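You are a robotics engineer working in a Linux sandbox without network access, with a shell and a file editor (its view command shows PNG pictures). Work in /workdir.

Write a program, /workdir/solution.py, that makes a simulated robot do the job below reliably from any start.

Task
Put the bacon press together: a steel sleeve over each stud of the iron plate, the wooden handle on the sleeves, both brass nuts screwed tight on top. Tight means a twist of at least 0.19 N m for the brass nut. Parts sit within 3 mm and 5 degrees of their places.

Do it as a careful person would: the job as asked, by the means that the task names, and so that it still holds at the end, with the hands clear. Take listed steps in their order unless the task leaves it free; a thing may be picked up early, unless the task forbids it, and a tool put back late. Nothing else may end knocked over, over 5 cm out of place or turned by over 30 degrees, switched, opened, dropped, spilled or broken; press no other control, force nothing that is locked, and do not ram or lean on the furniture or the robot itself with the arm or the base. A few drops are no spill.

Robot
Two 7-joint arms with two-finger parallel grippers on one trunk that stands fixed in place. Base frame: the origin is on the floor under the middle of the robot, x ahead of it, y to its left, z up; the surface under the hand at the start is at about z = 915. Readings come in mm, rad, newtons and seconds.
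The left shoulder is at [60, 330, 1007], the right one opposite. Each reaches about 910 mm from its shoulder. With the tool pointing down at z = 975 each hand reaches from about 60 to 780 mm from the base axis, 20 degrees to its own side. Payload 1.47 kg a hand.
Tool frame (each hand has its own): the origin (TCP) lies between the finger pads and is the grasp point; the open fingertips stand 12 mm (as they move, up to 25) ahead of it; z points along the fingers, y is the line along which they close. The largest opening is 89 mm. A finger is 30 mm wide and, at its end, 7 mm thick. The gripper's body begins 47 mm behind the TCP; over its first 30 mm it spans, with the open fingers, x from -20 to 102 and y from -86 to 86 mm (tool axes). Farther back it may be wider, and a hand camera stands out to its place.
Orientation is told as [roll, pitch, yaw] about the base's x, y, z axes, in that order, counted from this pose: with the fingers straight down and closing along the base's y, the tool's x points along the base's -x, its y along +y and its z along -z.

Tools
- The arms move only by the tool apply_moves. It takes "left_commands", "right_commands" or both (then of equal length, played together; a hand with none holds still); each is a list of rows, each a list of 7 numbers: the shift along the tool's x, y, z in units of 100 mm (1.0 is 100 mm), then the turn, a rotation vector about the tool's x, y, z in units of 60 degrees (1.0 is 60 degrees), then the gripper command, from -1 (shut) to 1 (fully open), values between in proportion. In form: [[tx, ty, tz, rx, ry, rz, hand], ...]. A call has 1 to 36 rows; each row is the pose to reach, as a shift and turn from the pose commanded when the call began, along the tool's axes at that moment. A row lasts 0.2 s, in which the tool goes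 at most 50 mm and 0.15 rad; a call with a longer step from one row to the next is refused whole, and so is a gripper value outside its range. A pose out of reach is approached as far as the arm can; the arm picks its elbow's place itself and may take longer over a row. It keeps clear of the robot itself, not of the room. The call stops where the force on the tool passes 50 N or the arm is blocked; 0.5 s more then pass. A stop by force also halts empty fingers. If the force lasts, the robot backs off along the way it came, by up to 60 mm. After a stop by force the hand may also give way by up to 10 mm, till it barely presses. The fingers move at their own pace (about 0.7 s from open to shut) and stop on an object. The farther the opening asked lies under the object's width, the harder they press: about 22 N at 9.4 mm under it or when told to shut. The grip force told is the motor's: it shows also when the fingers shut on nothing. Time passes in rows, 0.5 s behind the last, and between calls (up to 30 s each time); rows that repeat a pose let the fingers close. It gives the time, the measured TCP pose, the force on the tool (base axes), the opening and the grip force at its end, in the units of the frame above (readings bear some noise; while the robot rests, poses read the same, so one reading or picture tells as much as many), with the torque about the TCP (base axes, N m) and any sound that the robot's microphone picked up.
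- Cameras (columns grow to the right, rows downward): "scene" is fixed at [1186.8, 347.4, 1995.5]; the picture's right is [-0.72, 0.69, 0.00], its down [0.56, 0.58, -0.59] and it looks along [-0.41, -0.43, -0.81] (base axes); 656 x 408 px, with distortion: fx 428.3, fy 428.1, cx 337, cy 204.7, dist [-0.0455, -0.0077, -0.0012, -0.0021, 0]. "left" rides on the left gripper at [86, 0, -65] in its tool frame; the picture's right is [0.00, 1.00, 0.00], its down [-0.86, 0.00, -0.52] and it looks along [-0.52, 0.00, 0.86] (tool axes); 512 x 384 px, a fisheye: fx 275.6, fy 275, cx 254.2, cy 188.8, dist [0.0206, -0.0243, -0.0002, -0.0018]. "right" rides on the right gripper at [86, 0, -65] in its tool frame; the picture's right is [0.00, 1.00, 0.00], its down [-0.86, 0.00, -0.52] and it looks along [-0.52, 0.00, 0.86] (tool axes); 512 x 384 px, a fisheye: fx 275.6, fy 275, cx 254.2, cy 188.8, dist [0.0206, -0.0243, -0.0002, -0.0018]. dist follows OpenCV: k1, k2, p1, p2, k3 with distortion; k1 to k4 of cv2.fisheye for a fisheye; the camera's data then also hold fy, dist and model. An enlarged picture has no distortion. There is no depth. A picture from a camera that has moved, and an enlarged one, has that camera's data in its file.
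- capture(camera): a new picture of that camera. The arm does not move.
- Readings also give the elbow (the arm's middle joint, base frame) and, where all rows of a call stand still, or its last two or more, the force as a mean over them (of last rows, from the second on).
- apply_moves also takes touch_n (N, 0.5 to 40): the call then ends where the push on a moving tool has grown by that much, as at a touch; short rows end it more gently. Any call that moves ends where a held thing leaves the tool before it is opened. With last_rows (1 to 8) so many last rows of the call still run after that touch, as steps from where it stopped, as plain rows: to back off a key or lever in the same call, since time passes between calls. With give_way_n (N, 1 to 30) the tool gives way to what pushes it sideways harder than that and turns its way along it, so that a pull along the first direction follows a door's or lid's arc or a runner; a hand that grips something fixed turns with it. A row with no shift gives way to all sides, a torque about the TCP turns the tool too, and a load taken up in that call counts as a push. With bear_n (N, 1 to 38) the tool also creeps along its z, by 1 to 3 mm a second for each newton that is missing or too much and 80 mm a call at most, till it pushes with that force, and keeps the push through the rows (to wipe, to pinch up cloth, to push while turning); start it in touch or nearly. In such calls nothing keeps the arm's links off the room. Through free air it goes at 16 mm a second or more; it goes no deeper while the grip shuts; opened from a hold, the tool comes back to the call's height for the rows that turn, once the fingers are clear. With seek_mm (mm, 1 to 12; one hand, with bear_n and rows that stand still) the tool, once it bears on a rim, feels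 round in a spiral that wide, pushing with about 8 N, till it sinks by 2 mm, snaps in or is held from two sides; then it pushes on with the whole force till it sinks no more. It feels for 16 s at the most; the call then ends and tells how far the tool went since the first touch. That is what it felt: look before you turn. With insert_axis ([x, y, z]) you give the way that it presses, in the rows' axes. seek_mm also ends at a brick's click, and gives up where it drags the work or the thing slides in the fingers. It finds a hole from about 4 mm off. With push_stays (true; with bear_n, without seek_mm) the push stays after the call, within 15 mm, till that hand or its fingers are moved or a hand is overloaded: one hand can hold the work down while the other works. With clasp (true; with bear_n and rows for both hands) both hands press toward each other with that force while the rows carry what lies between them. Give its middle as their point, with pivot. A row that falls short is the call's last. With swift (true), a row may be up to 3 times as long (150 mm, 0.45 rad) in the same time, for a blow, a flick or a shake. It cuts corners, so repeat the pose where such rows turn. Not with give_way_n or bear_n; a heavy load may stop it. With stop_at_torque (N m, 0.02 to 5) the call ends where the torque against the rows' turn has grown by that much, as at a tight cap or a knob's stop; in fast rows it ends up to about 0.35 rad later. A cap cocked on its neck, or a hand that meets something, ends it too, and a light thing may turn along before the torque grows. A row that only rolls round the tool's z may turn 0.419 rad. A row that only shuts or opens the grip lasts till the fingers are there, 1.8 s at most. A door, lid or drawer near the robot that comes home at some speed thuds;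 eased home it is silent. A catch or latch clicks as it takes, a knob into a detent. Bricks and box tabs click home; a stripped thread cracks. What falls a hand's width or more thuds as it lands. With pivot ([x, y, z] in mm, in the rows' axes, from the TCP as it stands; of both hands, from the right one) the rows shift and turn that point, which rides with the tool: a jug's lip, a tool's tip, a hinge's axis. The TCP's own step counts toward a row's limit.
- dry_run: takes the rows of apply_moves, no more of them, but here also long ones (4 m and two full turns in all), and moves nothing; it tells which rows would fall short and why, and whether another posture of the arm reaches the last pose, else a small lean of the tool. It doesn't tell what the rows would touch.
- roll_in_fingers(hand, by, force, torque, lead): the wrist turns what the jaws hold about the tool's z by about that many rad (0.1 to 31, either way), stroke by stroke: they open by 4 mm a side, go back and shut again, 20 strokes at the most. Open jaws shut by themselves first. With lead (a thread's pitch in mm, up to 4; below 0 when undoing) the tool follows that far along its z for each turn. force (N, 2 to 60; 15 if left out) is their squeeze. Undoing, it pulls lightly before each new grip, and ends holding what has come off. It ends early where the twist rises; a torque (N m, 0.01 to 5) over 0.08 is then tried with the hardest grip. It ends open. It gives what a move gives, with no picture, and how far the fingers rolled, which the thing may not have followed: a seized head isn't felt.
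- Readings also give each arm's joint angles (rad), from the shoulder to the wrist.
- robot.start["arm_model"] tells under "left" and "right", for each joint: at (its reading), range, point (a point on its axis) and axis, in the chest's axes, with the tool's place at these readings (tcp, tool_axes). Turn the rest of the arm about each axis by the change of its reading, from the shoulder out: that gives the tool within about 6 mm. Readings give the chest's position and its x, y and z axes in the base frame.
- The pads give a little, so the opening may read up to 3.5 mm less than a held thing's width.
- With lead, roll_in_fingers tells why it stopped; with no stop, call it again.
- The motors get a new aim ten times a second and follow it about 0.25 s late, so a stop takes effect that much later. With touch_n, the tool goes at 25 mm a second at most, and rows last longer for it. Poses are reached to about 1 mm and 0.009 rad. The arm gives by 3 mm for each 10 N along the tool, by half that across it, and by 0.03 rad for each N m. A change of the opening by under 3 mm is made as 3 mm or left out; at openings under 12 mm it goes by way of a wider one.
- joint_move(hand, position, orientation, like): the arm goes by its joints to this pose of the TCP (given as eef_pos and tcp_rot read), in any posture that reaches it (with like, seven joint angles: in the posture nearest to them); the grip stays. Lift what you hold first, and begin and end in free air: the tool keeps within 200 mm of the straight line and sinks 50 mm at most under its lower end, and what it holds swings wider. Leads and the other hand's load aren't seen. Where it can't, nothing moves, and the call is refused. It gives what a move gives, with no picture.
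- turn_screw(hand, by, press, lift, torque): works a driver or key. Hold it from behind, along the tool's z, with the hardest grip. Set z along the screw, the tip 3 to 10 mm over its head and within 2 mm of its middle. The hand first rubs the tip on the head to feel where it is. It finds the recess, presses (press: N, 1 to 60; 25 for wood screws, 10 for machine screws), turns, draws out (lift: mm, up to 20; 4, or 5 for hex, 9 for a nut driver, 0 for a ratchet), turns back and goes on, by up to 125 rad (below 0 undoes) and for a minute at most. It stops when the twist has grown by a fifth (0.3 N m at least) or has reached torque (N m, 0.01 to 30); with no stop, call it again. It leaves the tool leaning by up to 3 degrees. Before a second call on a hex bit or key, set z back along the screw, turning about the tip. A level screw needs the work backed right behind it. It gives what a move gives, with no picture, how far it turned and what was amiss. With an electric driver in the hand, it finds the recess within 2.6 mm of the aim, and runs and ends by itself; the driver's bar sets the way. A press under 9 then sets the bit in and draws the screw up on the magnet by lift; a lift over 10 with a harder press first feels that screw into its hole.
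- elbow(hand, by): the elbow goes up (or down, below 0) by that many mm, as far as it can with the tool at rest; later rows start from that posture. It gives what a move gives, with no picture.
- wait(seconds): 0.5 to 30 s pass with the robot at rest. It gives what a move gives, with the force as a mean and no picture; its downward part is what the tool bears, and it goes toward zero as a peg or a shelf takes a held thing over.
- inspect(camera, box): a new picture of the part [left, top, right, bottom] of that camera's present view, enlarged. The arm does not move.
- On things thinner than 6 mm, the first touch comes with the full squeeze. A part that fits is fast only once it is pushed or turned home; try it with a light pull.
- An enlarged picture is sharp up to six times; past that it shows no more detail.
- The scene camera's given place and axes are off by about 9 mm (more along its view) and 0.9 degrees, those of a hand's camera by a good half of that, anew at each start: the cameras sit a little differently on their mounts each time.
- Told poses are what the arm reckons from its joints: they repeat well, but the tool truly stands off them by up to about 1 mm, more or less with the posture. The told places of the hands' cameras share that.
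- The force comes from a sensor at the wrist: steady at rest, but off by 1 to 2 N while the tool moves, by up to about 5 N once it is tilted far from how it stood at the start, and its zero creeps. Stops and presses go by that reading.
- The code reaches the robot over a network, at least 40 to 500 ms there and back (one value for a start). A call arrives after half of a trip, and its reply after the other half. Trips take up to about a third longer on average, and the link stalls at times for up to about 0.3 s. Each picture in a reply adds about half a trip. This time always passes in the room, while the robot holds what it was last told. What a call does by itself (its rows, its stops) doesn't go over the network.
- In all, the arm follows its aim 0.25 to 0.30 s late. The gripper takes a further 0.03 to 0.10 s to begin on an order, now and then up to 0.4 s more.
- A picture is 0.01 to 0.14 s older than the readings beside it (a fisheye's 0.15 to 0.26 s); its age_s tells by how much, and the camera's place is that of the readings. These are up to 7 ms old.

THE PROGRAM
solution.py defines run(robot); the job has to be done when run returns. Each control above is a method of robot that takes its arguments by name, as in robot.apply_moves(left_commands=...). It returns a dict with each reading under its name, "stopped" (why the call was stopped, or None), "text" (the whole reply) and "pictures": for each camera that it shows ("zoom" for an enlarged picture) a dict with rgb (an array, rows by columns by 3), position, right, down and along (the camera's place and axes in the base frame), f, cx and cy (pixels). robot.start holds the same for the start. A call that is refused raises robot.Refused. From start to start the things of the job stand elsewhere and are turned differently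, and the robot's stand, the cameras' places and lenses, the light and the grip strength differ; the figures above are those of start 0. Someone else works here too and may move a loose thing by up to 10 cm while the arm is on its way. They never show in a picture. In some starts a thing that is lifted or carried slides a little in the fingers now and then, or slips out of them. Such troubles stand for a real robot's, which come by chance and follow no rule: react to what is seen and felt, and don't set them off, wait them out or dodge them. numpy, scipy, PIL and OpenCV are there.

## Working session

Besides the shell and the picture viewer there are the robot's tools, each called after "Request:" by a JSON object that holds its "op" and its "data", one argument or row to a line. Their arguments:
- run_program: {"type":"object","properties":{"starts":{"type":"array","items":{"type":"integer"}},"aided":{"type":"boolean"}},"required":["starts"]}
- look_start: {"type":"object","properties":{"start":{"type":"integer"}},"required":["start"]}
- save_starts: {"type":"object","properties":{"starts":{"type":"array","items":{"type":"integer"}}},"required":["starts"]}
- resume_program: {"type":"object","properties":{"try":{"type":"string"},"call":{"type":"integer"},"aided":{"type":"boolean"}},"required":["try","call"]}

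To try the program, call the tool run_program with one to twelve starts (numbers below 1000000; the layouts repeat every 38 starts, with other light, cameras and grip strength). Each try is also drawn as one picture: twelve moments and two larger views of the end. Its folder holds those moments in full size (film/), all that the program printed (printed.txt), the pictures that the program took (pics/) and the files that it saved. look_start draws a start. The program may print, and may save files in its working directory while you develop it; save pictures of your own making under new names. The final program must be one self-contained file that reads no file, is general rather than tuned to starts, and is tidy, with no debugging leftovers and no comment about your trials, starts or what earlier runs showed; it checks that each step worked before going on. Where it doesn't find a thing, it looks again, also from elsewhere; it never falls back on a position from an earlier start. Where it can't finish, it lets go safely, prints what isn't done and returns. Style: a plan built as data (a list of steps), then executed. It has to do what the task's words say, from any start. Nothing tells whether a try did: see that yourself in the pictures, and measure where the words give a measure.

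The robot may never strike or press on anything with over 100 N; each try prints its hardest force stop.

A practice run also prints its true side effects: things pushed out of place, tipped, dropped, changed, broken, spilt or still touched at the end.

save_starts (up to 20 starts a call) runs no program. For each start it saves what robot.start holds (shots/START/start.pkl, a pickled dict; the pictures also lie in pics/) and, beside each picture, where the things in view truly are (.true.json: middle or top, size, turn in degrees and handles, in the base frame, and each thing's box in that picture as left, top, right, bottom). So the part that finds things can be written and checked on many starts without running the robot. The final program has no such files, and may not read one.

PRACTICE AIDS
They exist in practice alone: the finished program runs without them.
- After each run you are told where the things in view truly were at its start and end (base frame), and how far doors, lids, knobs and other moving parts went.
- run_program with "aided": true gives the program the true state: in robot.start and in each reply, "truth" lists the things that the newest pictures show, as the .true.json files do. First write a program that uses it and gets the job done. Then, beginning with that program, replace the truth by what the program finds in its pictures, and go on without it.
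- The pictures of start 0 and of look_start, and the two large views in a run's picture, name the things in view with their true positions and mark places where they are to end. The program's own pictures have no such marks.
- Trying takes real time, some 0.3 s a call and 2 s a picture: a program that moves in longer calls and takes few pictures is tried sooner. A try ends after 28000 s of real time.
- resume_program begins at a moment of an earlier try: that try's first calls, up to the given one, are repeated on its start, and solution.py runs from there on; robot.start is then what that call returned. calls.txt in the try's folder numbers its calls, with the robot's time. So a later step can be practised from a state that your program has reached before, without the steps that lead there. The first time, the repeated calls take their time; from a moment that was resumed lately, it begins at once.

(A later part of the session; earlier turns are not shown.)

```bash
cd /workdir; cat src/d_job.py
```

```text
# The job

STATIONS = [("left", [390.0, 190.0, 1190.0], 0.0), ("right", [390.0, -190.0, 1190.0], 0.0),
            ("left", [570.0, 170.0, 1170.0], 5.0), ("right", [570.0, -170.0, 1170.0], -5.0),
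            ("left", [520.0, 0.0, 1150.0], 90.0), ("right", [520.0, 0.0, 1150.0], -90.0),
            ("left", [520.0, 360.0, 1170.0], 30.0), ("right", [520.0, -360.0, 1170.0], -30.0)]
CALIBRATION_VIEWS = [(50.0, 0.0, [40.0, 0.0, 190.0]), (50.0, 0.0, [0.0, 0.0, 110.0]),
                     (110.0, 0.0, [10.0, 45.0, 110.0]), (110.0, 0.0, [10.0, -45.0, 110.0]),
                     (180.0, 0.0, [0.0, 0.0, 110.0]), (180.0, 25.0, [0.0, 0.0, 120.0]),
                     (180.0, 0.0, [60.0, 0.0, 110.0]), (240.0, 0.0, [0.0, 0.0, 110.0])]
ROLLS = [(12.0, 0.36), (12.0, 0.36), (12.0, 0.36), (7.0, 0.36), (4.0, 0.26), (6.0, 0.26), (12.0, 0.23)]
CARRY_STEP = 18.0
HANDIEST = [430.0, 0.0]


class Scene:
    """What is known of the counter: the plate, which of its seats are filled, the loose parts and the bare places."""

    def __init__(self, filled=()):
        self.plate, self.filled, self.loose = None, set(filled), []
        self.counter, self.bare = np.zeros((2, *Chart.GROUND.shape[:2]), bool)

    def mounted(self, kind):
        return sum(other is kind for other, _ in self.filled)

    def missing(self, kind):
        return kind.count > self.mounted(kind) + sum(thing.kind is kind for thing in self.loose)

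    def seats(self, kind):
        offsets = [] if not self.plate else [STUD_OFFSET, -STUD_OFFSET] if kind.round else [0.0]
        return [Thing(kind, self.plate.centre + offset * self.plate.axes[:, 0], self.plate.axes).at(kind.seat)
                for offset in offsets]

    def free_seats(self, kind):
        return [seat for index, seat in enumerate(self.seats(kind)) if (kind, index) not in self.filled]

    def known(self, kind):
        return ([seat for index, seat in enumerate(self.seats(kind)) if (kind, index) in self.filled]
                + [thing for thing in self.loose if thing.kind is kind])

    def fill(self, part):
        """Count a part as mounted if it is at a seat."""
        for index, seat in enumerate(self.seats(part.kind)):
            if part.upright and apart(part.centre, seat.centre) < 14.0 and abs(part.centre[2] - seat.centre[2]) < 12.0:
                self.filled.add((part.kind, index))
                return True
        return False

    def over_plate(self, point):
        return self.plate and (np.abs((point - self.plate.centre) @ self.plate.axes)[:2] < [86.0, 54.0]).all()

    def floor(self, point):
        return COUNTER + PLATE.height if self.over_plate(point) else COUNTER

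    def rested(self, view, part):
        """A part whose height was judged by its size, set on a surface that lies within the error of that."""
        for floor in (self.floor(view.slid_to(part, COUNTER + part.depth).foot), HANDLE_TOP):
            if abs(part.centre[2] - part.depth - floor) < ((view.place[2] - floor) / 65.0) ** 2:
                return view.slid_to(part, floor + part.depth)
        return part

    def standing(self, apart_from=None):
        """Points that fill everything known to stand above the plate's top."""
        clouds = [thing.cloud() for kind in PARTS for thing in self.known(kind) if thing is not apart_from]
        studs = [np.linspace(seat.at(COUNTER).centre, seat.at(STUD_TIP).centre, 16) for seat in self.seats(SLEEVE)]
        return np.vstack(clouds + studs + [np.zeros((1, 3))])

    def obstacles(self, part):
        return np.vstack([self.standing(part)] + ([] if self.over_plate(part.foot) else [self.plate.cloud()]))

    def spots(self, kind):
        """Costs and places for setting a part down: on bare counter, well in from its edge and easy to reach."""
        free = Chart.shrunk(self.bare, kind.length / 2 + 30.0)[::15, ::15]
        places, inland = Chart.GROUND[::15, ::15][free], Chart.margin(self.counter)[::15, ::15][free]
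        costs = apart(places.T, HANDIEST) / 100.0 + np.maximum(180.0 - inland, 0.0) / 18.0
        return sorted(zip(costs, places), key=lambda spot: spot[0])[:20]


class Job:
    def __init__(self, robot):
        self.robot = robot
        self.hands = {side: Hand(robot, side) for side in ("left", "right")}
        self.scene, self.stale = Scene(), True
        self.stations, self.refuge, self.failed_grips = list(STATIONS), None, []

    def use(self, hand):
        for other in self.hands.values():
            if other is not hand:
                other.park()
        hand.get_ready()
        return hand

    # Looking round

    def survey(self):
        """Look from one station after another until all is found, and from both sides if a part has fallen."""
        scene = Scene(self.scene.filled)
        for index, station in enumerate(self.stations):
            self.scan(scene, *station)
            complete = scene.plate and not any(scene.missing(kind) for kind in PARTS)
            if complete and (index or all(part.upright for part in scene.loose)):
                break
        note('survey', [(t.kind.name, t.centre, round(t.score, 2), t.upright) for t in [scene.plate] + scene.loose if t], 'filled', [(k.name, i) for k, i in scene.filled])  #D
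        if not scene.plate:
            raise Mishap("the plate is nowhere to be seen")
        self.scene, self.stale = scene, False

    def scan(self, scene, side, tcp, heading):
        hand = self.use(self.hands[side])
        hand.go(np.array(tcp), tool_axes(heading), opening=0.0)
        view = hand.capture()
        chart = Chart(view, hand.sees(Chart.GROUND))
        scene.counter |= chart.counter
        scene.bare |= chart.bare
        scene.plate = scene.plate or self.find_plate(view, chart)
        for kind in PARTS:
            if scene.missing(kind) and self.refuge and self.refuge.kind is kind:
                self.check_seats(scene, hand, kind)
            if scene.missing(kind) and (scene.plate or not scene.filled):
                self.find_parts(scene, hand, view, chart, kind)

    def find_plate(self, view, chart):
        """The plate, with its ends named as before."""
        way = self.scene.plate.axes[:, 0] if self.scene.plate else np.array([0.0, 1.0, 0.0])
        for guess in chart.patches(PLATE):
            plate = view.fit(guess.at(COUNTER + PLATE.height / 2), level(guess, 16.0, 6.0), 2.0)
            note('  plate', plate.centre, plate.score, plate.support)  #D
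            if plate.score > 1.4:
                return plate if plate.axes[:, 0] @ way > 0.0 else replace(plate, axes=yawed(180.0) @ plate.axes)
        return None

    def check_seats(self, scene, hand, kind):
        """See whether a part that got away has landed at a seat; only a slanting view tells its height."""
        for seat in scene.free_seats(kind):
            if hand.sees(seat.cloud()).all() and elevation(hand.camera()[0] - seat.centre) < 70.0:
                view = hand.look(seat, 15.0)
                found = view.fit(seat, level(seat, 6.0, 3.0) + [view.nearer(seat, 6.0)], 0.6 if kind.round else 1.2)
                note('  seat', kind.name, found.centre, round(found.score, 2), round(found.support, 2), truth(found))  #D
                if found.score > SURE and found.support > 0.2:
                    scene.fill(found)

    def find_parts(self, scene, hand, view, chart, kind):
        """Look closely at each place where a picture hints at a part."""
        if kind is SLEEVE:
            specks = [speck for speck in chart.specks() if not view.hides(scene.standing(), speck.centre)][:14]
            guesses = [view.recognise(speck, [scene.floor(speck.centre)], 18.0, 1.5) for speck in specks]
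            note('  specks', [(g.centre[:2].round(), round(g.score, 2), round(g.support, 2), g.upright) for g in guesses if g.score > 0.5])  #D
            guesses = [guess for guess in guesses if guess.score > 0.55 and chart.on_counter(guess)]
            guesses = [replace(guess, axes=np.eye(3)) for guess in sorted(guesses, key=lambda g: -g.support)[:6]]
        else:
            guesses = chart.patches(kind)
        floors = [COUNTER - 18.0, kind.seat - kind.height / 2 + 10.0]
        for guess in guesses:
            if scene.missing(kind) and not any(view.hides(thing.cloud(), guess.centre) for thing in scene.known(kind)):
                close = hand.look(guess, 25.0)
                found = close.recognise(guess, floors, 15.0, 0.9 if kind.round else 1.8)
                note('  found', kind.name, found.centre, round(found.score, 2), round(found.support, 2), euler(found.axes), truth(found))  #D
                if found.credible and not scene.fill(found):
                    part = scene.rested(close, found)
                    floating = part is found and not (part.upright or part.plumb)
                    fresh = all(apart(part.centre, other.centre) > 17.0 for other in scene.known(kind))
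                    if fresh and not floating and chart.on_counter(part):
                        scene.loose.append(part)

    def calibrate(self, side):
        """Find how the camera sits on a hand from views of one round part."""
        hand, scene = self.hands[side], Scene()
        for station in (station for station in STATIONS if station[0] == side):
            self.scan(scene, *station)
            marks = [thing for thing in scene.loose if thing.kind.round and thing.upright]
            if marks:
                break
        else:
            raise Mishap(f"the {side} camera sees no round part")
        mark = min(marks, key=lambda thing: abs(apart(thing.centre, hand.shoulder) - 430.0))
        face = UP * mark.kind.height / 2
        mark, top = mark.at(COUNTER + face[2]), COUNTER + mark.kind.height
        sightings, stands, misses = [], [], []
        for heading, lean, offset in CALIBRATION_VIEWS:
            axes = tool_axes(hand.azimuth(mark.centre) + hand.sign * heading, lean)
            hand.go(hand.drawn_in(mark.centre + face - axes @ offset, axes), axes)
            span, reading = 20.0 if len(sightings) < 2 else 10.0, hand.tcp - hand.bias
            view = hand.look(mark, span + 4.0)
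            stands.append((hand.axes, view.lens["position"] - reading))
            found = view.fit(mark, level(mark, span) + [view.nearer(mark, span)], 0.7)
            if found.score > SURE:
                sightings.append((view, view.project(found.centre + face)))
                hand.fix, point, misses = bundle(sightings, np.r_[mark.centre[:2], top])
                mark = replace(mark, centre=point - face)
        hand.align(stands)
        note('calibrated', side, mark.kind.name, mark.centre, hand.fix[:3], np.degrees(hand.fix[3:]), len(sightings), np.std(misses), 'mount', hand.mount, 'bias', hand.bias)  #D
        if len(sightings) < 6 or np.std(misses) > 0.6:
            hand.fix = np.zeros(6)
            raise Mishap(f"the {side} camera's views do not agree")

    # Fetching and fitting a part

    def fit(self, kind, number):
        """See to it that so many parts of a kind are on the studs."""
        for _ in range(7):
            if self.stale:
                self.survey()
            if self.scene.mounted(kind) >= number:
                return
            self.stale = True
            hand, part, planned, target = self.choose(kind)
            self.scene.loose.remove(part)
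            part = self.hover(hand, part, planned)
            grip = min(grips_on(part), key=planned.unlike, default=None)
            if not grip or grip.unlike(planned) > 0.25:
                note(' REPLAN', grip and grip.unlike(planned))  #D
                self.scene.loose.append(part)
                self.stale = False
                continue
            self.refuge = replace(part, axes=grip.axes @ grip.held.axes)
            self.pick(hand, self.refuge, grip)
            if target.centre[2] == kind.seat:
                self.mount(hand, target)
                self.stale = False
            else:
                self.set_down(hand, target)
        raise Mishap(f"the {kind.name} is not on the studs")

    def choose(self, kind):
        """The easiest way to bring a part to a seat, or else to a spot from where that can be done."""
        ways = [way for part in self.scene.loose if part.kind is kind
                for hand in self.hands.values() for way in self.ways(hand, part)]
        if not ways:
            raise Mishap(f"no {kind.name} is in sight and within reach")
        cost, *way = min(ways, key=lambda way: way[0])
        note('choose', kind.name, 'cost', round(cost, 1), way[0].side, way[1].centre, 'tool', euler(way[2].axes @ DOWN), 'held', way[2].held.centre, 'open', round(way[2].opening), '->', way[3].centre, euler(way[3].axes), 'tool', euler(pose_for(way[2].held, way[3])[1] @ DOWN))  #D
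        return way

    def ways(self, hand, part):
        """Each grip and target that a hand can manage with a part, after its cost."""
        obstacles, spots, routes = self.scene.obstacles(part), self.scene.spots(part.kind), {}
        for grip in grips_on(part):
            lifted = grip.tcp + carried(part).centre - part.centre
            poses = [(tcp, grip.axes) for tcp in (grip.tcp, hand.backed_off(grip.tcp, grip.axes), lifted)]
            cost = hand.strain(poses) + grip.cost
            if cost == np.inf:
                continue
            cost += crowding(grip.tcp, grip.axes, grip.opening, obstacles)
            cost += 6.0 * sum(apart(grip.tcp, other.tcp) < 20.0 and abs(grip.axes[:, 1] @ other.axes[:, 1]) > 0.85
                              for other in self.failed_grips)
            if grip.manner not in routes:
                routes[grip.manner] = sorted(self.routes(hand, part, grip, spots), key=lambda route: route[0])[:24]
            for extra, target in routes[grip.manner]:
                swing = hand.wrist_at(*pose_for(grip.held, target)) - hand.wrist_at(grip.tcp, grip.axes)
                extra += abs(swing) / 150.0 + apart(part.centre, target.centre) / 400.0
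                yield cost + extra, hand, part, grip, target

    def routes(self, hand, part, grip, spots):
        """Costs and targets for a part in a grip: free seats if it can go there, and else spots on the counter."""
        def reachable(place, step):
            for yaw in np.arange(0.0, 360.0, step):
                target = replace(place, axes=yawed(yaw) @ place.axes)
                strain = hand.strain([pose_for(grip.held, thing) for thing in (target, carried(target))])
                if strain < np.inf:
                    yield strain, target

        seats = self.scene.free_seats(part.kind) if grip.for_studs else []
        laid = replace(part, axes=grip.stance)
        obstacles = np.vstack([self.scene.standing(part), self.scene.plate.cloud()])
        return [route for seat in seats for route in reachable(seat, 20.0 if part.kind.round else 180.0)] or [
            (10.0 + cost + strain + crowding(*pose_for(grip.held, target), grip.opening, obstacles), target)
            for cost, place in spots
            for strain, target in reachable(replace(laid, centre=place).at(COUNTER + laid.depth), 30.0)]

    def failed(self, grip, reason):
        """The mishap of a grip that came to nothing; the next try looks from elsewhere and grips otherwise."""
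        self.failed_grips.append(grip)
        self.stations.append(self.stations.pop(0))
        return Mishap(reason)

    def hover(self, hand, part, grip):
        """The part as it shows from close by, just before it is gripped."""
        self.use(hand).go(hand.backed_off(grip.tcp, grip.axes), grip.axes, opening=grip.opening)
        view, floor = hand.look(part, 16.0), part.foot[2]
        seen = view.recognise(part, [floor - 10.0, floor + 10.0], 12.0, 0.7 if part.kind.round else 1.4)
        note(' hover', seen.centre, euler(seen.axes), seen.score, seen.support, truth(seen))  #D
        if not seen.credible:
            raise self.failed(grip, f"the {part.kind.name} is no longer where it was")
        return self.scene.rested(view, seen)

    def pick(self, hand, part, grip):
        """Feel the way down to a part, take it and lift it."""
        kind = part.kind
        hand.go(hand.drawn_in(hand.backed_off(grip.tcp, grip.axes), grip.axes), grip.axes)
        if hand.move(grip.tcp, grip.axes, step=2.5, touch_n=4.0) and np.linalg.norm(hand.tcp - grip.tcp) > 3.0:
            raise self.failed(grip, f"the fingers met something on their way to the {kind.name}")
        hand.set_opening(0.0)
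        if abs(hand.width + 1.0 + SPARE - grip.opening) > 3.0:
            raise self.failed(grip, f"the fingers did not close on the {kind.name}")
        hand.take(self.gauge(hand, part) if grip.for_studs else part)
        hand.go(hand.tcp + carried(part).centre - part.centre, hand.axes, step=CARRY_STEP)

    def gauge(self, hand, part):
        """The part as it stands in the shut fingers; the size in which a round one shows trues the camera's height."""
        view = hand.look(part, 8.0)
        seen = view.fit(part, level(part, 4.0, 2.0), 0.4)
        note(' gripped', (seen.centre - part.centre) @ hand.axes, seen.score, seen.support, 'in hand', (seen.centre - hand.tcp) @ hand.axes)  #D
        if seen.score < SURE:
            return part
        if part.kind.round:
            seen = view.fit(seen, level(seen, 0.5) + [view.nearer(seen, 1.5)], 0.3)
            hand.fix[:3] += (part.centre - seen.centre)[2] * view.axes[2]
            note(' camera raised', (part.centre - seen.centre)[2])  #D
        return seen.at(part.centre[2])

    def check_hold(self, hand):
        """Measure again how the part lies in the fingers: it may have slid down, or have been shoved askew."""
        view = hand.look(hand.load(), 12.0)
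        part, across = hand.load(), hand.axes[:, 1]
        sliding = [shift(UP, 12.0), shift(across, 0.0)]
        seen = view.fit(part, sliding, 0.4)
        note(' hold', (seen.centre - part.centre) @ hand.axes, seen.score, part.score)  #D
        if seen.score < 0.75 * part.score:
            shoved = view.fit(part, sliding + [view.nearer(part, 10.0), spin(part, across, 25.0)], 0.7)
            note(' slid', (shoved.centre - part.centre) @ hand.axes, np.degrees(Rotation.from_matrix(part.axes.T @ shoved.axes).as_rotvec()), shoved.score)  #D
            seen = shoved if shoved.score > seen.score + 0.3 else seen
        if seen.score < FAINT:
            raise Mishap(f"the {part.kind.name} cannot be made out in the fingers")
        hand.take(seen)

    def mount(self, hand, seat):
        """Put the held part over the stud or studs, lower it to its seat and see that it stays there."""
        kind = seat.kind
        for _ in range(3):
            seat = self.aim(hand, seat)
            if self.lower(hand, seat):
                break
            hand.raise_load()
        else:
            raise Mishap(f"the {kind.name} does not go down on the stud")
        seat = replace(seat, centre=hand.load().at(kind.seat).centre)
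        hand.release()
        seen = hand.look(seat, 10.0).fit(seat, level(seat, 3.0, 2.0), 0.5 if kind.round else 1.0)
        note(' confirm', seen.centre - seat.centre, seen.score, seen.support, truth(seen))  #D
        if seen.score < FAINT or not self.scene.fill(seen):
            raise Mishap(f"the {kind.name} is not to be seen at its seat")

    def aim(self, hand, seat):
        """The seat as this hand's camera finds it from close by, beside the part that it holds."""
        kind = seat.kind
        tcp, axes = pose_for(hand.held, carried(seat))
        across = axes[:, 1]
        back = unit(np.cross(across, UP))
        asides = [tcp + 22.0 * back] if kind.round else [tcp + 42.0 * back + s * 40.0 * across for s in (1, -1)]
        aside = max(asides, key=lambda place: hand.slack(place, axes))
        hand.go(hand.drawn_in(aside, axes), axes, step=CARRY_STEP)
        tips = []
        for offset in [0.0] if kind.round else [STUD_OFFSET, -STUD_OFFSET]:
            guess = Thing(STUD, seat.centre + offset * seat.axes[:, 0], np.eye(3)).at(STUD_TIP)
            stud = hand.look(guess, 10.0).fit(guess, level(guess, 11.0), 0.45)
            note(' stud', stud.centre - guess.centre, stud.score, stud.support)  #D
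            if stud.score < SURE:
                raise Mishap("the stud is not where it was")
            tips.append(stud.centre)
        note(' spacing', apart(tips[0], tips[-1]))  #D
        self.check_hold(hand)
        axes = seat.axes if kind.round else yawed(bearing(tips[0] - tips[1]))
        return Thing(kind, np.mean(tips, axis=0), axes).at(kind.seat)

    def lower(self, hand, seat):
        """Thread the held part on by feel; tells whether it came to rest on its seat."""
        kind = seat.kind
        home, axes = pose_for(hand.held, seat)
        rim = home + UP * (STUD_TIP - kind.seat + kind.height / 2)
        hand.settle(rim + UP * 4.0, axes)
        note(' over', hand.tcp - rim)  #D
        if hand.move(rim - UP * 4.5, axes, step=0.8, touch_n=4.0) and hand.tcp[2] > rim[2] - 3.0:
            note(' TOUCHED', hand.tcp - rim)  #D
            down = [float(value) for value in -hand.axes[2]]
            hand.rows([np.zeros(6)] * 3, bear_n=6.0, seek_mm=2.5, insert_axis=down)
            note(' SOUGHT', hand.tcp - rim)  #D
            if hand.tcp[2] > rim[2] - 3.0:
                return False
        for above, step, push in ((5.0, 4.0, 9.0), (-3.0, 0.8, 5.0)):
            if hand.tcp[2] > home[2] + above + 0.5:
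                hand.move(np.r_[hand.tcp[:2], home[2] + above], step=step, touch_n=push)
        note(' seat depth', hand.tcp - home)  #D
        return hand.tcp[2] < home[2] + 2.5

    def set_down(self, hand, target):
        """Stand the held part on what is beneath a target."""
        hand.go(*pose_for(hand.held, carried(target)), step=CARRY_STEP)
        tcp, axes = pose_for(hand.held, target)
        if not hand.move(tcp + UP * 14.0, axes, step=5.0, touch_n=5.0):
            hand.move(tcp - UP * 6.0, axes, step=1.0, touch_n=3.5)
        note(' set down', hand.tcp - tcp)  #D
        hand.release()

    # Screwing a nut tight

    def tighten(self, index):
        """Run a nut down until the wrist feels the twist, and see that it then sits on the handle."""
        if self.stale:
            self.survey()
        self.stale = True
        seat = self.scene.seats(NUT)[index]
        hand = self.use(min(self.hands.values(), key=lambda hand: apart(hand.shoulder, seat.centre)))
        heading = hand.azimuth(seat.centre) + 180.0
        nut = self.view_nut(hand, seat, heading)
        tcp, axes = hand.rolling_pose(nut, heading)
        hand.go(hand.drawn_in(hand.backed_off(tcp, axes), axes), axes, step=15.0)
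        if hand.move(tcp, axes, step=3.0, touch_n=4.0):
            raise Mishap("the fingers met something on their way to the nut")
        for angle, twist in ROLLS:
            if hand.roll(nut, angle, twist):
                break
            nut = self.measure_nut(hand, nut, 6.0)
        else:
            raise Mishap("the nut does not come tight")
        hand.set_opening(NUT.width + SPARE)
        hand.withdraw()
        if self.view_nut(hand, nut, heading).centre[2] - NUT.height / 2 > HANDLE_TOP + 3.0:
            raise Mishap("the nut is stuck above the handle")
        self.stale = False

    def view_nut(self, hand, guess, heading):
        """Measure a nut on its stud from nearly straight above."""
        axes = tool_axes(heading)
        hand.go(hand.drawn_in(guess.at(NUT.seat).centre - axes @ [60.0, 0.0, 56.0], axes), axes,
                opening=NUT.width + SPARE)
        return self.measure_nut(hand, guess, 13.0)

    def measure_nut(self, hand, guess, span):
        view = hand.look(guess, span + 4.0)
        nut = view.fit(guess, level(guess, span) + [view.nearer(guess, 0.7 * span)], 0.6)
        note(' nut', nut.centre, nut.score, nut.support, truth(nut))  #D
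        if nut.score < SURE:
            raise Mishap("no nut is to be seen on the stud")
        return nut

    # Ending

    def let_go(self):
        """Set down what a hand still holds and draw the hands back."""
        self.stale = True
        for hand in self.hands.values():
            if hand.held:
                hand.raise_load()
                self.set_down(hand, self.refuge)
            if np.linalg.norm(hand.tcp - hand.home) > 10.0:
                hand.set_opening(max(hand.width, HANDLE.width + SPARE))
                hand.park()

    def clear(self):
        for hand in self.hands.values():
            hand.park()

    def attempt(self, title, action, *arguments):
        """Try a step, and try it again after each mishap; tells whether it is done."""
        note('==', title)  #D
        for _ in range(TRIES):
            try:
                action(self, *arguments)
                return True
            except (Mishap, self.robot.Refused) as trouble:
                print(f"{title}: {trouble}")
            try:
                self.let_go()
            except (Mishap, self.robot.Refused) as trouble:
                print(f"letting go: {trouble}")
        return False


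def bundle(sightings, guess):
    """A camera's offset on its mount, the place of a point of known height that it saw, and each view's miss."""
    def misses(values):
        point = guess + values[6:]
        return np.ravel([(view.correct(values[:6]).project(point) - pixel) / view.scale(point)
                         for view, pixel in sightings])

    def residuals(values):
        return np.r_[misses(values) / 0.2, values / [4.0, 4.0, 8.0, 0.007, 0.007, 0.007, 30.0, 30.0, 0.5]]

    values = least_squares(residuals, np.zeros(9), x_scale=[1, 1, 1, 0.01, 0.01, 0.01, 1, 1, 1]).x
    return values[:6], guess + values[6:], misses(values)


TRIES = 6
PLAN = [
    ("calibrate the left camera", Job.calibrate, "left"),
    ("calibrate the right camera", Job.calibrate, "right"),
    ("find the plate and the parts", Job.survey),
    ("put a sleeve over the first stud", Job.fit, SLEEVE, 1),
    ("put a sleeve over the second stud", Job.fit, SLEEVE, 2),
    ("put the handle on the sleeves", Job.fit, HANDLE, 1),
    ("put the first nut on", Job.fit, NUT, 1),
    ("put the second nut on", Job.fit, NUT, 2),
    ("screw the first nut tight", Job.tighten, 0),
    ("screw the second nut tight", Job.tighten, 1),
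]


def run(robot):
    job, undone = Job(robot), list(PLAN)
    while undone and job.attempt(*undone[0]):
        undone.pop(0)
    job.attempt("take the hands clear", Job.clear)
    if undone:
        print("Not done: " + "; ".join(step[0] for step in undone))
    else:
        print("The press is assembled and both nuts are tight.")
```

```bash
cd /workdir; cat dev/build.py; echo ------; cat dev/s1.py; echo ------; cat dev/g1.py; echo ------; cat dev/s2.py; echo -----; cat dev/summ.py; echo -----; cat dev/chaos.py; ls dev; ls runs | tail -30
```

```text
import sys
src=''.join(open('/workdir/src/'+f).read() for f in('a_base.py','b_see.py','c_hand.py','d_job.py'))
if 'final' in sys.argv:
    src=''.join(l for l in src.splitlines(True) if not l.rstrip().endswith('#D'))
else:
    src+='''

import time as _time
_T0=_time.time(); _LOG=[None]
np.set_printoptions(precision=2,suppress=True,linewidth=200,legacy='1.25')
def note(*a):
    if _LOG[0] is None: _LOG[0]=open('log.txt','w')
    print('%4d'%(_time.time()-_T0),*[round(x,2) if isinstance(x,float) else x for x in a],file=_LOG[0],flush=True)
_print=print
def print(*a,**k):
    _print(*a,**k)
    if not k: note('PRINT',*a)
_TRUTH=[]
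def euler(axes): return Rotation.from_matrix(axes).as_euler('xyz',degrees=True).round().astype(int)
import warnings as _w; _w.filterwarnings('ignore',message='Gimbal')
def truth(thing):
    T=[t for t in _TRUTH if thing.kind.name in t['name']]
    if not T: return ''
    t=min(T,key=lambda t:np.linalg.norm(np.array(t['centre'])-thing.centre))
    return 'TRUE',thing.centre-t['centre'],t['tilt'],t['yaw']
import pickle as _pickle, sys as _sys
_REC=[None]; _COUNT=[0]
class _Spy:
    def __init__(s,r): s._r=r; s.start=r.start; s.Refused=r.Refused
    def __getattr__(s,n):
        def call(**k):
            r=getattr(s._r,n)(**k)
            if r.get('truth'): _TRUTH[:]=r['truth']
            if n in('capture','inspect'):
                for p in r['pictures'].values(): p['number']=_COUNT[0]
                _COUNT[0]+=1
            for l in r['text'].splitlines():
                if 'sound' in l or 'thud' in l or 'crack' in l or 'click' in l: note('HEARD',l[:200])
            return r
        return call
_fit=View.fit
def _spyfit(s,thing,freedoms,coarse,*a,**k):
    out=_fit(s,thing,freedoms,coarse,*a,**k)
    if 'model' not in s.lens or thing.kind is PLATE:
        if _REC[0] is None: _REC[0]=open('fits.pkl','wb')
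        _pickle.dump(dict(n=s.lens.get('number'),by=_sys._getframe(1).f_code.co_name,place=s.place,axes=s.axes,kind=thing.kind.name,guess=(thing.centre,thing.axes),out=(out.centre,out.axes,out.score,out.support),truth=list(_TRUTH),freedoms=freedoms,coarse=coarse),_REC[0]); _REC[0].flush()
    return out
View.fit=_spyfit
_run=run
def run(robot):
    cv2.setNumThreads(1)
    _run(_Spy(robot))
    note('cpu',_time.process_time())
'''
    for f in sys.argv[1:]: src+='\n'+open(f).read()
open('/workdir/solution.py','w').write(src)
------
import sys,time; sys.path.insert(0,'/workdir/dev')
from fits import *
from solution import *
run='028_start43'
start=pickle.load(open('/workdir/shots/5/start.pkl','rb'))
class R: pass
R.start=start
job=Job(R)
d=[d for d in fits(run) if d['kind']=='plate'][3]; v=view(d)
hand=job.hands['left']; hand.axes=v.axes@hand.mount_axes.T; hand.tcp=v.place-hand.axes@hand.mount
chart=Chart(v,hand.sees(Chart.GROUND)); sc=job.scene; sc.counter|=chart.counter; sc.bare|=chart.bare; sc.plate=thing(d)
print([(round(c,1),p[:2]) for c,p in sc.spots(SLEEVE)])
part=Thing(SLEEVE,np.array([678.,-37,924]),posed(0,90,42)); sc.loose=[part]
t0=time.time(); h,p,g,t=job.choose(SLEEVE); print(time.time()-t0,h.side,t.centre,S.euler(pose_for(g.held,t)[1]@DOWN))
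im=sample(v.rgb,v.project(Chart.GROUND)); im[~chart.counter]//=2; im[chart.bare,0]=100
for c,p in sc.spots(SLEEVE): cv2.circle(im,(int((p[1]+600)/2),int((p[0]-160)/2)),3,(255,0,0),-1)
Image.fromarray(im[::-1,::-1]).resize((1200,740)).save('/tmp/a.png')
------
import sys,time; sys.path.insert(0,'/workdir')
import solution as S, numpy as np
from solution import *
def show(kind,roll,pitch,yaw=20):
    t=Thing(kind,np.array([450.,0,0]),posed(roll,pitch,yaw)); t=t.at(COUNTER+t.depth)
    t0=time.time(); G=list(grips_on(t)); print('==',kind.name,roll,pitch,'z',t.centre[2].round(1),len(G),'grips %.2fs'%(time.time()-t0))
    seen=set()
    for g in sorted(G,key=lambda g:g.cost):
        if g.manner in seen: continue
        seen.add(g.manner)
        if len(seen)>9: break
        tip=np.array([[x,y,FINGERTIP] for x in(-15,15) for y in(-g.opening/2-7,g.opening/2+7)])
        tg=Thing(kind,np.zeros(3),g.stance); tg=tg.at(tg.depth); tcp,ax=pose_for(g.held,tg)
        print('  ',g.for_studs,'cost %.1f'%g.cost,'tool',S.euler(g.axes@DOWN),'held',g.held.centre-UP*FINGERTIP,'open %.0f'%g.opening,'low %.1f'%((g.tcp+tip@g.axes.T)[:,2].min()-COUNTER),'stance',S.euler(g.stance),'tool',S.euler(ax@DOWN),'low %.1f'%(tcp+tip@ax.T)[:,2].min(),'axis err %.2f'%(1-abs((g.axes@g.held.axes)[:,2]@t.axes[:,2])))
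for a in [(SLEEVE,0,90),(SLEEVE,0,67),(NUT,180,0),(NUT,0,90),(NUT,0,43),(HANDLE,90,0),(HANDLE,0,7),(HANDLE,0,0)]: show(*a)
------
import sys,time,os; sys.path.insert(0,'/workdir/dev')
from fits import *
from solution import *
print=S._print
class R: pass
R.start=pickle.load(open('/workdir/shots/5/start.pkl','rb'))
job=Job(R); hand=job.hands['left']
def chart_of(d):
    v=view(d); hand.axes=v.axes@hand.mount_axes.T; hand.tcp=v.place-hand.axes@hand.mount
    return v,Chart(v,hand.sees(Chart.GROUND))
def captures(run):
    seen=set()
    for d in fits(run):
        if d['kind']=='plate' and d['n'] not in seen: seen.add(d['n']); yield d
if __name__=='__main__':
    run=sys.argv[1]; at=np.array([float(x) for x in sys.argv[2].split(',')]); ims=[]
    for d in list(captures(run))[int(sys.argv[3]):][:4]:
        v,chart=chart_of(d)
        im=sample(v.rgb,v.project(Chart.GROUND)).copy()
        for s in chart.specks(): cv2.circle(im,(int((s.centre[1]+600)/2),int((s.centre[0]-160)/2)),1,(255,0,0),-1)
        i,j=int((at[0]-160)/2),int((at[1]+600)/2)
        ims.append(cv2.resize(np.ascontiguousarray(im[i-60:i+60,j-60:j+60][::-1,::-1]),(480,480),interpolation=cv2.INTER_CUBIC))
    sheet(ims,2)
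-----
import sys,glob,re,numpy as np
for d in sorted(glob.glob(f'/workdir/runs/{sys.argv[1]}_start*'),key=lambda d:int(d.split('start')[1])):
    L=open(d+'/log.txt').read().splitlines()
    rolls=[re.sub(r'.* roll ([\d.]+) ([\d.]+) .*\] ([\d.]+|None) (\d+|None) (.*)',lambda m:f"{m[2]}:{m[3]}"+('*' if 'torque asked' in m[5] else '' if m[5]=='None' else '?'+m[5][:40]),l) for l in L if ' roll ' in l]
    J=np.array([[float(x) for x in re.search(r'J \[(.*?)\]',l)[1].split()] for l in L if ' J [' in l])
    print(d.split('/')[-1],'real',L[-1].split()[0],L[-1].split()[-1],'touch',sum('TOUCHED' in l for l in L),'slid',sum(' slid' in l for l in L),'j1max',np.abs(J[:,0]).max(),'j7max',np.abs(J[:,6]).max(),' '.join(rolls))
-----
_aim=Job.aim; _left={'sleeve':2,'handle':1,'nut':2}; _rng=[None]
def _chaos_aim(self,hand,seat):
    kind=seat.kind
    if _rng[0] is None: _rng[0]=np.random.default_rng(int(self.robot.start['pictures']['scene']['rgb'].sum())%100000+SEED)
    rng=_rng[0]
    if _left[kind.name]>0 and rng.random()<0.8:
        _left[kind.name]-=1
        tcp,axes=pose_for(hand.held,carried(seat))
        back=unit(np.cross(axes[:,1],UP))
        aside=hand.drawn_in(tcp+(22.0 if kind.round else 42.0)*back+(0 if kind.round else 40*axes[:,1]),axes)
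        d=apart(aside,hand.tcp); f=max(0.0,1-rng.uniform(0,130)/d)
        sw=Rotation.from_matrix(axes@hand.axes.T).as_rotvec()
        try: hand.go(hand.tcp+(aside-hand.tcp)*f,axes if f>0.6 else hand.axes,step=CARRY_STEP)
        except Mishap as e: note('chaos go',str(e)); raise
        note('CHAOS drop',kind.name,hand.load().centre,'seat',seat.centre)
        hand.held=None; hand.grip=np.clip((kind.width+8)/44.5-1,-1,1)
        d=unit(np.r_[(aside-hand.tcp)[:2],0]+1e-3)@hand.axes*0.18
        hand.rows([np.r_[d*k,0,0,0] for k in (0.5,1,1,1)])
        hand.capture(); note('CHAOS now',[(t['name'][-6:],t['centre'],t['tilt']) for t in _TRUTH if kind.name in t['name']])
        raise Mishap('chaos')
    return _aim(self,hand,seat)
Job.aim=_chaos_aim
PLAN[:]=PLAN[:-2]
SEED=1
base.py
build.py
c1.py
cam.py
chaos.py
core.py
dat.py
e1.py
e10.py
e11.py
e2.py
e3.py
e4.py
e5.py
e6.py
e7.py
e8.py
e9.py
ed.py
fits.pkl
fits.py
g1.py
h1.py
h2.py
k1.py
k2.py
k3.py
k4.py
k5.py
k6.py
montage.py
old
p1.py
pose.py
r1.py
r2.py
r3.py
r4.py
r5.py
r6.py
r7.py
r8.py
s1.py
s2.py
see.py
summ.py
t1.py
t10.py
t11.py
t12.py
t13.py
t14.py
t15.py
t16.py
t17.py
t18.py
t19.py
t2.py
t20.py
t21.py
t22.py
t23.py
t24.py
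t25.py
t26.py
t3.py
t4.py
t5.py
t6.py
t7.py
t8.py
t9.py
v1.py
v2.py
026_start20
026_start21
026_start22
026_start23
026_start25
026_start26
027_start13
027_start14
027_start19
027_start24
028_start41
028_start42
028_start43
028_start47
028_start49
028_start50
028_start53
028_start54
028_start55
028_start58
028_start60
028_start63
029_start39
029_start40
029_start44
029_start45
029_start46
029_start48
029_start51
029_start52
```

```bash
cd /workdir; python dev/build.py; cd /tmp; python /workdir/dev/g1.py 2>&1 | cut -c1-220; python /workdir/dev/s1.py 2>&1 | cut -c1-400
```

```text
== sleeve 0 90 z 924.0 24 grips 0.00s
   False cost 2.4 tool [  0 -14  20] held [-1.  0. -3.] open 36 low 2.2 stance [  0 -12   0] tool [ 0 64  0] low 5.6 axis err 0.00
   False cost 3.3 tool [  0 -20  20] held [-1.   0.  -1.5] open 36 low 2.1 stance [  0 -12   0] tool [ 0 58  0] low 6.8 axis err 0.00
   False cost 4.2 tool [  0 -26  20] held [-3.  0.  1.] open 36 low 2.0 stance [  0 -12   0] tool [ 0 52  0] low 10.6 axis err 0.00
   False cost 5.8 tool [ 0 64 20] held [-6.   0.   2.5] open 36 low 2.0 stance [ 0 12  0] tool [  0 -14   0] low 16.8 axis err 0.00
   False cost 6.0 tool [ 0 58 20] held [-10.   0.  -5.] open 36 low 2.1 stance [ 0 12  0] tool [  0 -20   0] low 6.2 axis err 0.00
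   False cost 6.0 tool [ 0 52 20] held [-3.  0.  4.] open 36 low 2.0 stance [ 0 12  0] tool [  0 -26   0] low 15.2 axis err 0.00
   False cost 10.2 tool [  0   0 110] held [ 0.   0.  -6.5] open 54 low 2.5 stance [90  0  0] tool [0 0 0] low 2.5 axis err 0.00
   False cost 10.2 tool [  0   0 -70] held [ 0.   0.  -6.5] open 54 low 2.5 stance [-90   0   0] tool [0 0 0] low 2.5 axis err 0.00
   False cost 10.5 tool [  0   0 -70] held [0. 0. 2.] open 54 low 11.0 stance [-90   0   0] tool [0 0 0] low 11.0 axis err 0.00
== sleeve 0 67 z 930.3 28 grips 0.00s
   False cost 1.1 tool [   0   -8 -160] held [-7.   0.  -6.5] open 36 low 5.8 stance [0 0 0] tool [ 0 59  0] low 7.8 axis err 0.00
   False cost 1.3 tool [   0  -14 -160] held [-7.   0.  -6.5] open 36 low 3.7 stance [0 0 0] tool [ 0 53  0] low 7.7 axis err 0.00
   False cost 1.5 tool [   0   -8 -160] held [-8.  0. -1.] open 36 low 11.1 stance [0 0 0] tool [ 0 59  0] low 11.5 axis err 0.00
   False cost 1.6 tool [   0  -20 -160] held [-6.   0.  -6.5] open 36 low 2.0 stance [0 0 0] tool [ 0 47  0] low 7.0 axis err 0.00
   False cost 1.9 tool [   0  -26 -160] held [-2.   0.  -6.5] open 36 low 2.0 stance [0 0 0] tool [ 0 41  0] low 4.6 axis err 0.00
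   False cost 2.1 tool [   0  -14 -160] held [-8.   0.   1.5] open 36 low 11.2 stance [0 0 0] tool [ 0 53  0] low 13.3 axis err 0.00
   False cost 2.7 tool [   0  -20 -160] held [-7.   0.   3.5] open 36 low 11.1 stance [0 0 0] tool [ 0 47  0] low 14.5 axis err 0.00
   False cost 2.8 tool [ 0 46 20] held [-3.   0.  -6.5] open 36 low 2.2 stance [0 0 0] tool [  0 -21   0] low 5.5 axis err 0.00
   False cost 3.0 tool [ 0 52 20] held [-3.  0. -6.] open 36 low 2.2 stance [0 0 0] tool [  0 -15   0] low 7.5 axis err -0.00
== nut 180 0 z 922.5 144 grips 0.03s
   False cost 7.6 tool [  0 -14  20] held [-2.  0. -1.] open 44 low 2.4 stance [180 -78 180] tool [ 0 64  0] low 2.2 axis err 0.00
   False cost 8.6 tool [ 0 58 20] held [-10.   0.  -2.] open 44 low 2.2 stance [180  78 180] tool [  0 -20   0] low 3.8 axis err 0.00
   False cost 8.8 tool [ 0 64 20] held [-10.   0.  -2.] open 44 low 2.1 stance [180  78 180] tool [  0 -14   0] low 6.3 axis err 0.00
   False cost 12.2 tool [ 0  0 20] held [ 0.   0.  -5.5] open 44 low 2.0 stance [180   0   0] tool [0 0 0] low 2.0 axis err 0.00
   False cost 15.7 tool [ 0  0 20] held [-9.   0.  -5.5] open 44 low 2.0 stance [180   0   0] tool [0 0 0] low 2.0 axis err 0.00
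   False cost 15.7 tool [ 0  0 20] held [ 9.   0.  -5.5] open 44 low 2.0 stance [180   0   0] tool [0 0 0] low 2.0 axis err 0.00
== nut 0 90 z 928.0 18 grips 0.00s
   False cost 2.2 tool [   0  -14 -160] held [-10.   0.  -5.] open 44 low 2.1 stance [  0 -12   0] tool [ 0 64  0] low 2.1 axis err 0.00
   False cost 3.2 tool [   0  -20 -160] held [-9.   0.  -2.5] open 44 low 2.4 stance [  0 -12   0] tool [ 0 58  0] low 2.4 axis err 0.00
   False cost 4.7 tool [ 0 64 20] held [-4.  0. -2.] open 44 low 2.2 stance [ 0 12  0] tool [  0 -14   0] low 2.3 axis err 0.00
   False cost 4.9 tool [   0  -26 -160] held [-8.  0. -1.] open 44 low 2.0 stance [  0 -12   0] tool [ 0 52  0] low 2.7 axis err 0.00
   False cost 5.0 tool [ 0 58 20] held [-3.   0.  -0.5] open 44 low 2.6 stance [ 0 12  0] tool [  0 -20   0] low 2.2 axis err 0.00
   False cost 5.7 tool [ 0 52 20] held [-1.   0.   0.5] open 44 low 2.3 stance [ 0 12  0] tool [  0 -26   0] low 2.2 axis err 0.00
   False cost 10.1 tool [  0   0 -70] held [ 0.   0.  -6.5] open 33 low 6.5 stance [-90   0   0] tool [0 0 0] low 6.5 axis err 0.00
   False cost 10.2 tool [  0   0 110] held [ 0.   0.  -6.5] open 33 low 6.5 stance [90  0  0] tool [0 0 0] low 6.5 axis err 0.00
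   False cost 10.2 tool [  0   0 -70] held [ 0.   0.  -1.5] open 33 low 11.5 stance [-90   0   0] tool [0 0 0] low 11.5 axis err 0.00
== nut 0 43 z 925.7 26 grips 0.00s
   False cost 1.9 tool [   0   -2 -160] held [-10.    0.   -2.5] open 44 low 7.3 stance [0 0 0] tool [ 0 41  0] low 2.3 axis err -0.00
   False cost 2.1 tool [   0   -8 -160] held [-10.   0.  -3.] open 44 low 4.2 stance [0 0 0] tool [ 0 35  0] low 2.2 axis err 0.00
   False cost 2.1 tool [   0    4 -160] held [-10.    0.   -2.5] open 44 low 7.9 stance [0 0 0] tool [ 0 47  0] low 2.1 axis err 0.00
   False cost 2.4 tool [   0   10 -160] held [-10.    0.   -2.5] open 44 low 7.4 stance [0 0 0] tool [ 0 53  0] low 2.0 axis err -0.00
   False cost 2.4 tool [   0  -14 -160] held [-9.   0.  -2.5] open 44 low 2.5 stance [0 0 0] tool [ 0 29  0] low 2.4 axis err 0.00
   False cost 2.9 tool [   0  -20 -160] held [-5.   0.  -1.5] open 44 low 2.4 stance [0 0 0] tool [ 0 23  0] low 2.2 axis err 0.00
   False cost 3.0 tool [ 0 22 20] held [ 4.   0.  -1.5] open 44 low 2.2 stance [0 0 0] tool [  0 -21   0] low 2.2 axis err 0.00
   False cost 3.1 tool [   0   16 -160] held [-10.   0.  -2.] open 44 low 7.4 stance [0 0 0] tool [ 0 59  0] low 2.2 axis err -0.00
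   False cost 3.2 tool [ 0 28 20] held [ 0.   0.  -1.5] open 44 low 2.3 stance [0 0 0] tool [  0 -15   0] low 2.2 axis err -0.00
== handle 90 0 z 929.0 80 grips 0.04s
   False cost 0.7 tool [ 0  0 20] held [4.  0.  3.5] open 36 low 17.5 stance [48  0  0] tool [-42   0   0] low 2.2 axis err 0.00
   False cost 0.7 tool [ 0  0 20] held [4.  0.  3.5] open 36 low 17.5 stance [-48   0   0] tool [42  0  0] low 2.2 axis err 0.00
   False cost 1.5 tool [ 0  0 20] held [22.   0.   3.5] open 36 low 17.5 stance [48  0  0] tool [-42   0   0] low 2.2 axis err 0.00
   False cost 1.5 tool [ 0  0 20] held [-22.    0.    3.5] open 36 low 17.5 stance [48  0  0] tool [-42   0   0] low 2.2 axis err 0.00
   False cost 1.5 tool [ 0  0 20] held [22.   0.   3.5] open 36 low 17.5 stance [-48   0   0] tool [42  0  0] low 2.2 axis err 0.00
   False cost 1.5 tool [ 0  0 20] held [-22.    0.    3.5] open 36 low 17.5 stance [-48   0   0] tool [42  0  0] low 2.2 axis err 0.00
   False cost 2.1 tool [ 0 20 20] held [-7.   0.   6.5] open 36 low 17.4 stance [-48   0   0] tool [44 15 14] low 2.1 axis err 0.00
   False cost 2.1 tool [ 0 20 20] held [-7.   0.   6.5] open 36 low 17.4 stance [48  0  0] tool [-44  15 -14] low 2.1 axis err 0.00
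   False cost 2.2 tool [ 0  0 20] held [46.   0.   3.5] open 36 low 17.5 stance [48  0  0] tool [-42   0   0] low 2.2 axis err 0.00
== handle 0 7 z 932.2 40 grips 0.01s
   False cost 0.7 tool [ 0  7 20] held [ 4.   0.  -6.5] open 46 low 8.4 stance [0 0 0] tool [0 0 0] low 2.5 axis err 0.00
   False cost 0.8 tool [ 0  7 20] held [-10.    0.   -5.5] open 46 low 11.1 stance [0 0 0] tool [0 0 0] low 3.5 axis err 0.00
   False cost 0.8 tool [   0   -7 -160] held [10.   0.  -5.5] open 46 low 11.1 stance [0 0 0] tool [0 0 0] low 3.5 axis err 0.00
   False cost 1.2 tool [   0   13 -160] held [-3.  0. -3.] open 46 low 11.6 stance [0 0 0] tool [ 0 20  0] low 2.1 axis err 0.00
   False cost 1.5 tool [ 0  7 20] held [22.   0.  -6.5] open 46 low 6.2 stance [0 0 0] tool [0 0 0] low 2.5 axis err 0.00
   False cost 1.5 tool [ 0  7 20] held [-22.    0.   -6.5] open 46 low 11.6 stance [0 0 0] tool [0 0 0] low 2.5 axis err 0.00
   False cost 1.7 tool [ 0  7 20] held [15.   0.  -2.5] open 46 low 11.0 stance [0 0 0] tool [0 0 0] low 6.5 axis err 0.00
   False cost 1.7 tool [   0   -7 -160] held [-15.    0.   -2.5] open 46 low 11.0 stance [0 0 0] tool [0 0 0] low 6.5 axis err 0.00
   False cost 1.8 tool [ 0 27 20] held [-10.   0.  -4.] open 46 low 11.3 stance [0 0 0] tool [ 0 20  0] low 3.5 axis err 0.00
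== handle 0 0 z 924.0 52 grips 0.01s
   True cost 0.0 tool [ 0  0 20] held [ 0.   0.  -6.5] open 46 low 2.5 stance [0 0 0] tool [0 0 0] low 2.5 axis err 0.00
   False cost 0.5 tool [ 0  0 20] held [ 4.   0.  -6.5] open 46 low 2.5 stance [0 0 0] tool [0 0 0] low 2.5 axis err 0.00
   True cost 0.8 tool [ 0 10 20] held [-1.26 -0.   -4.18] open 46 low 2.5 stance [0 0 0] tool [ 0 10  0] low 2.5 axis err 0.00
   False cost 1.1 tool [ 0  0 20] held [0.  0.  2.5] open 46 low 11.5 stance [0 0 0] tool [0 0 0] low 11.5 axis err 0.00
   False cost 1.2 tool [ 0  0 20] held [22.   0.  -6.5] open 46 low 2.5 stance [0 0 0] tool [0 0 0] low 2.5 axis err 0.00
   False cost 1.2 tool [ 0  0 20] held [-22.    0.   -6.5] open 46 low 2.5 stance [0 0 0] tool [0 0 0] low 2.5 axis err 0.00
   False cost 1.4 tool [ 0 20 20] held [-3.  0. -3.] open 46 low 2.1 stance [0 0 0] tool [ 0 20  0] low 2.1 axis err 0.00
   True cost 1.7 tool [ 0 20 20] held [-3.06  0.   -2.57] open 46 low 2.5 stance [0 0 0] tool [ 0 20  0] low 2.5 axis err 0.00
   False cost 1.9 tool [ 0  0 20] held [17.   0.   2.5] open 46 low 11.5 stance [0 0 0] tool [0 0 0] low 11.5 axis err 0.00
[(4.4, array([430.,   0.])), (4.7, array([430., -30.])), (6.1, array([490., 150.])), (6.4, array([400.,   0.])), (6.5, array([400., -30.])), (6.5, array([400.,  30.])), (8.0, array([490., 180.]))]
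0.04649186134338379 right [430.     0.   934.48] [   0  -14 -120]
```

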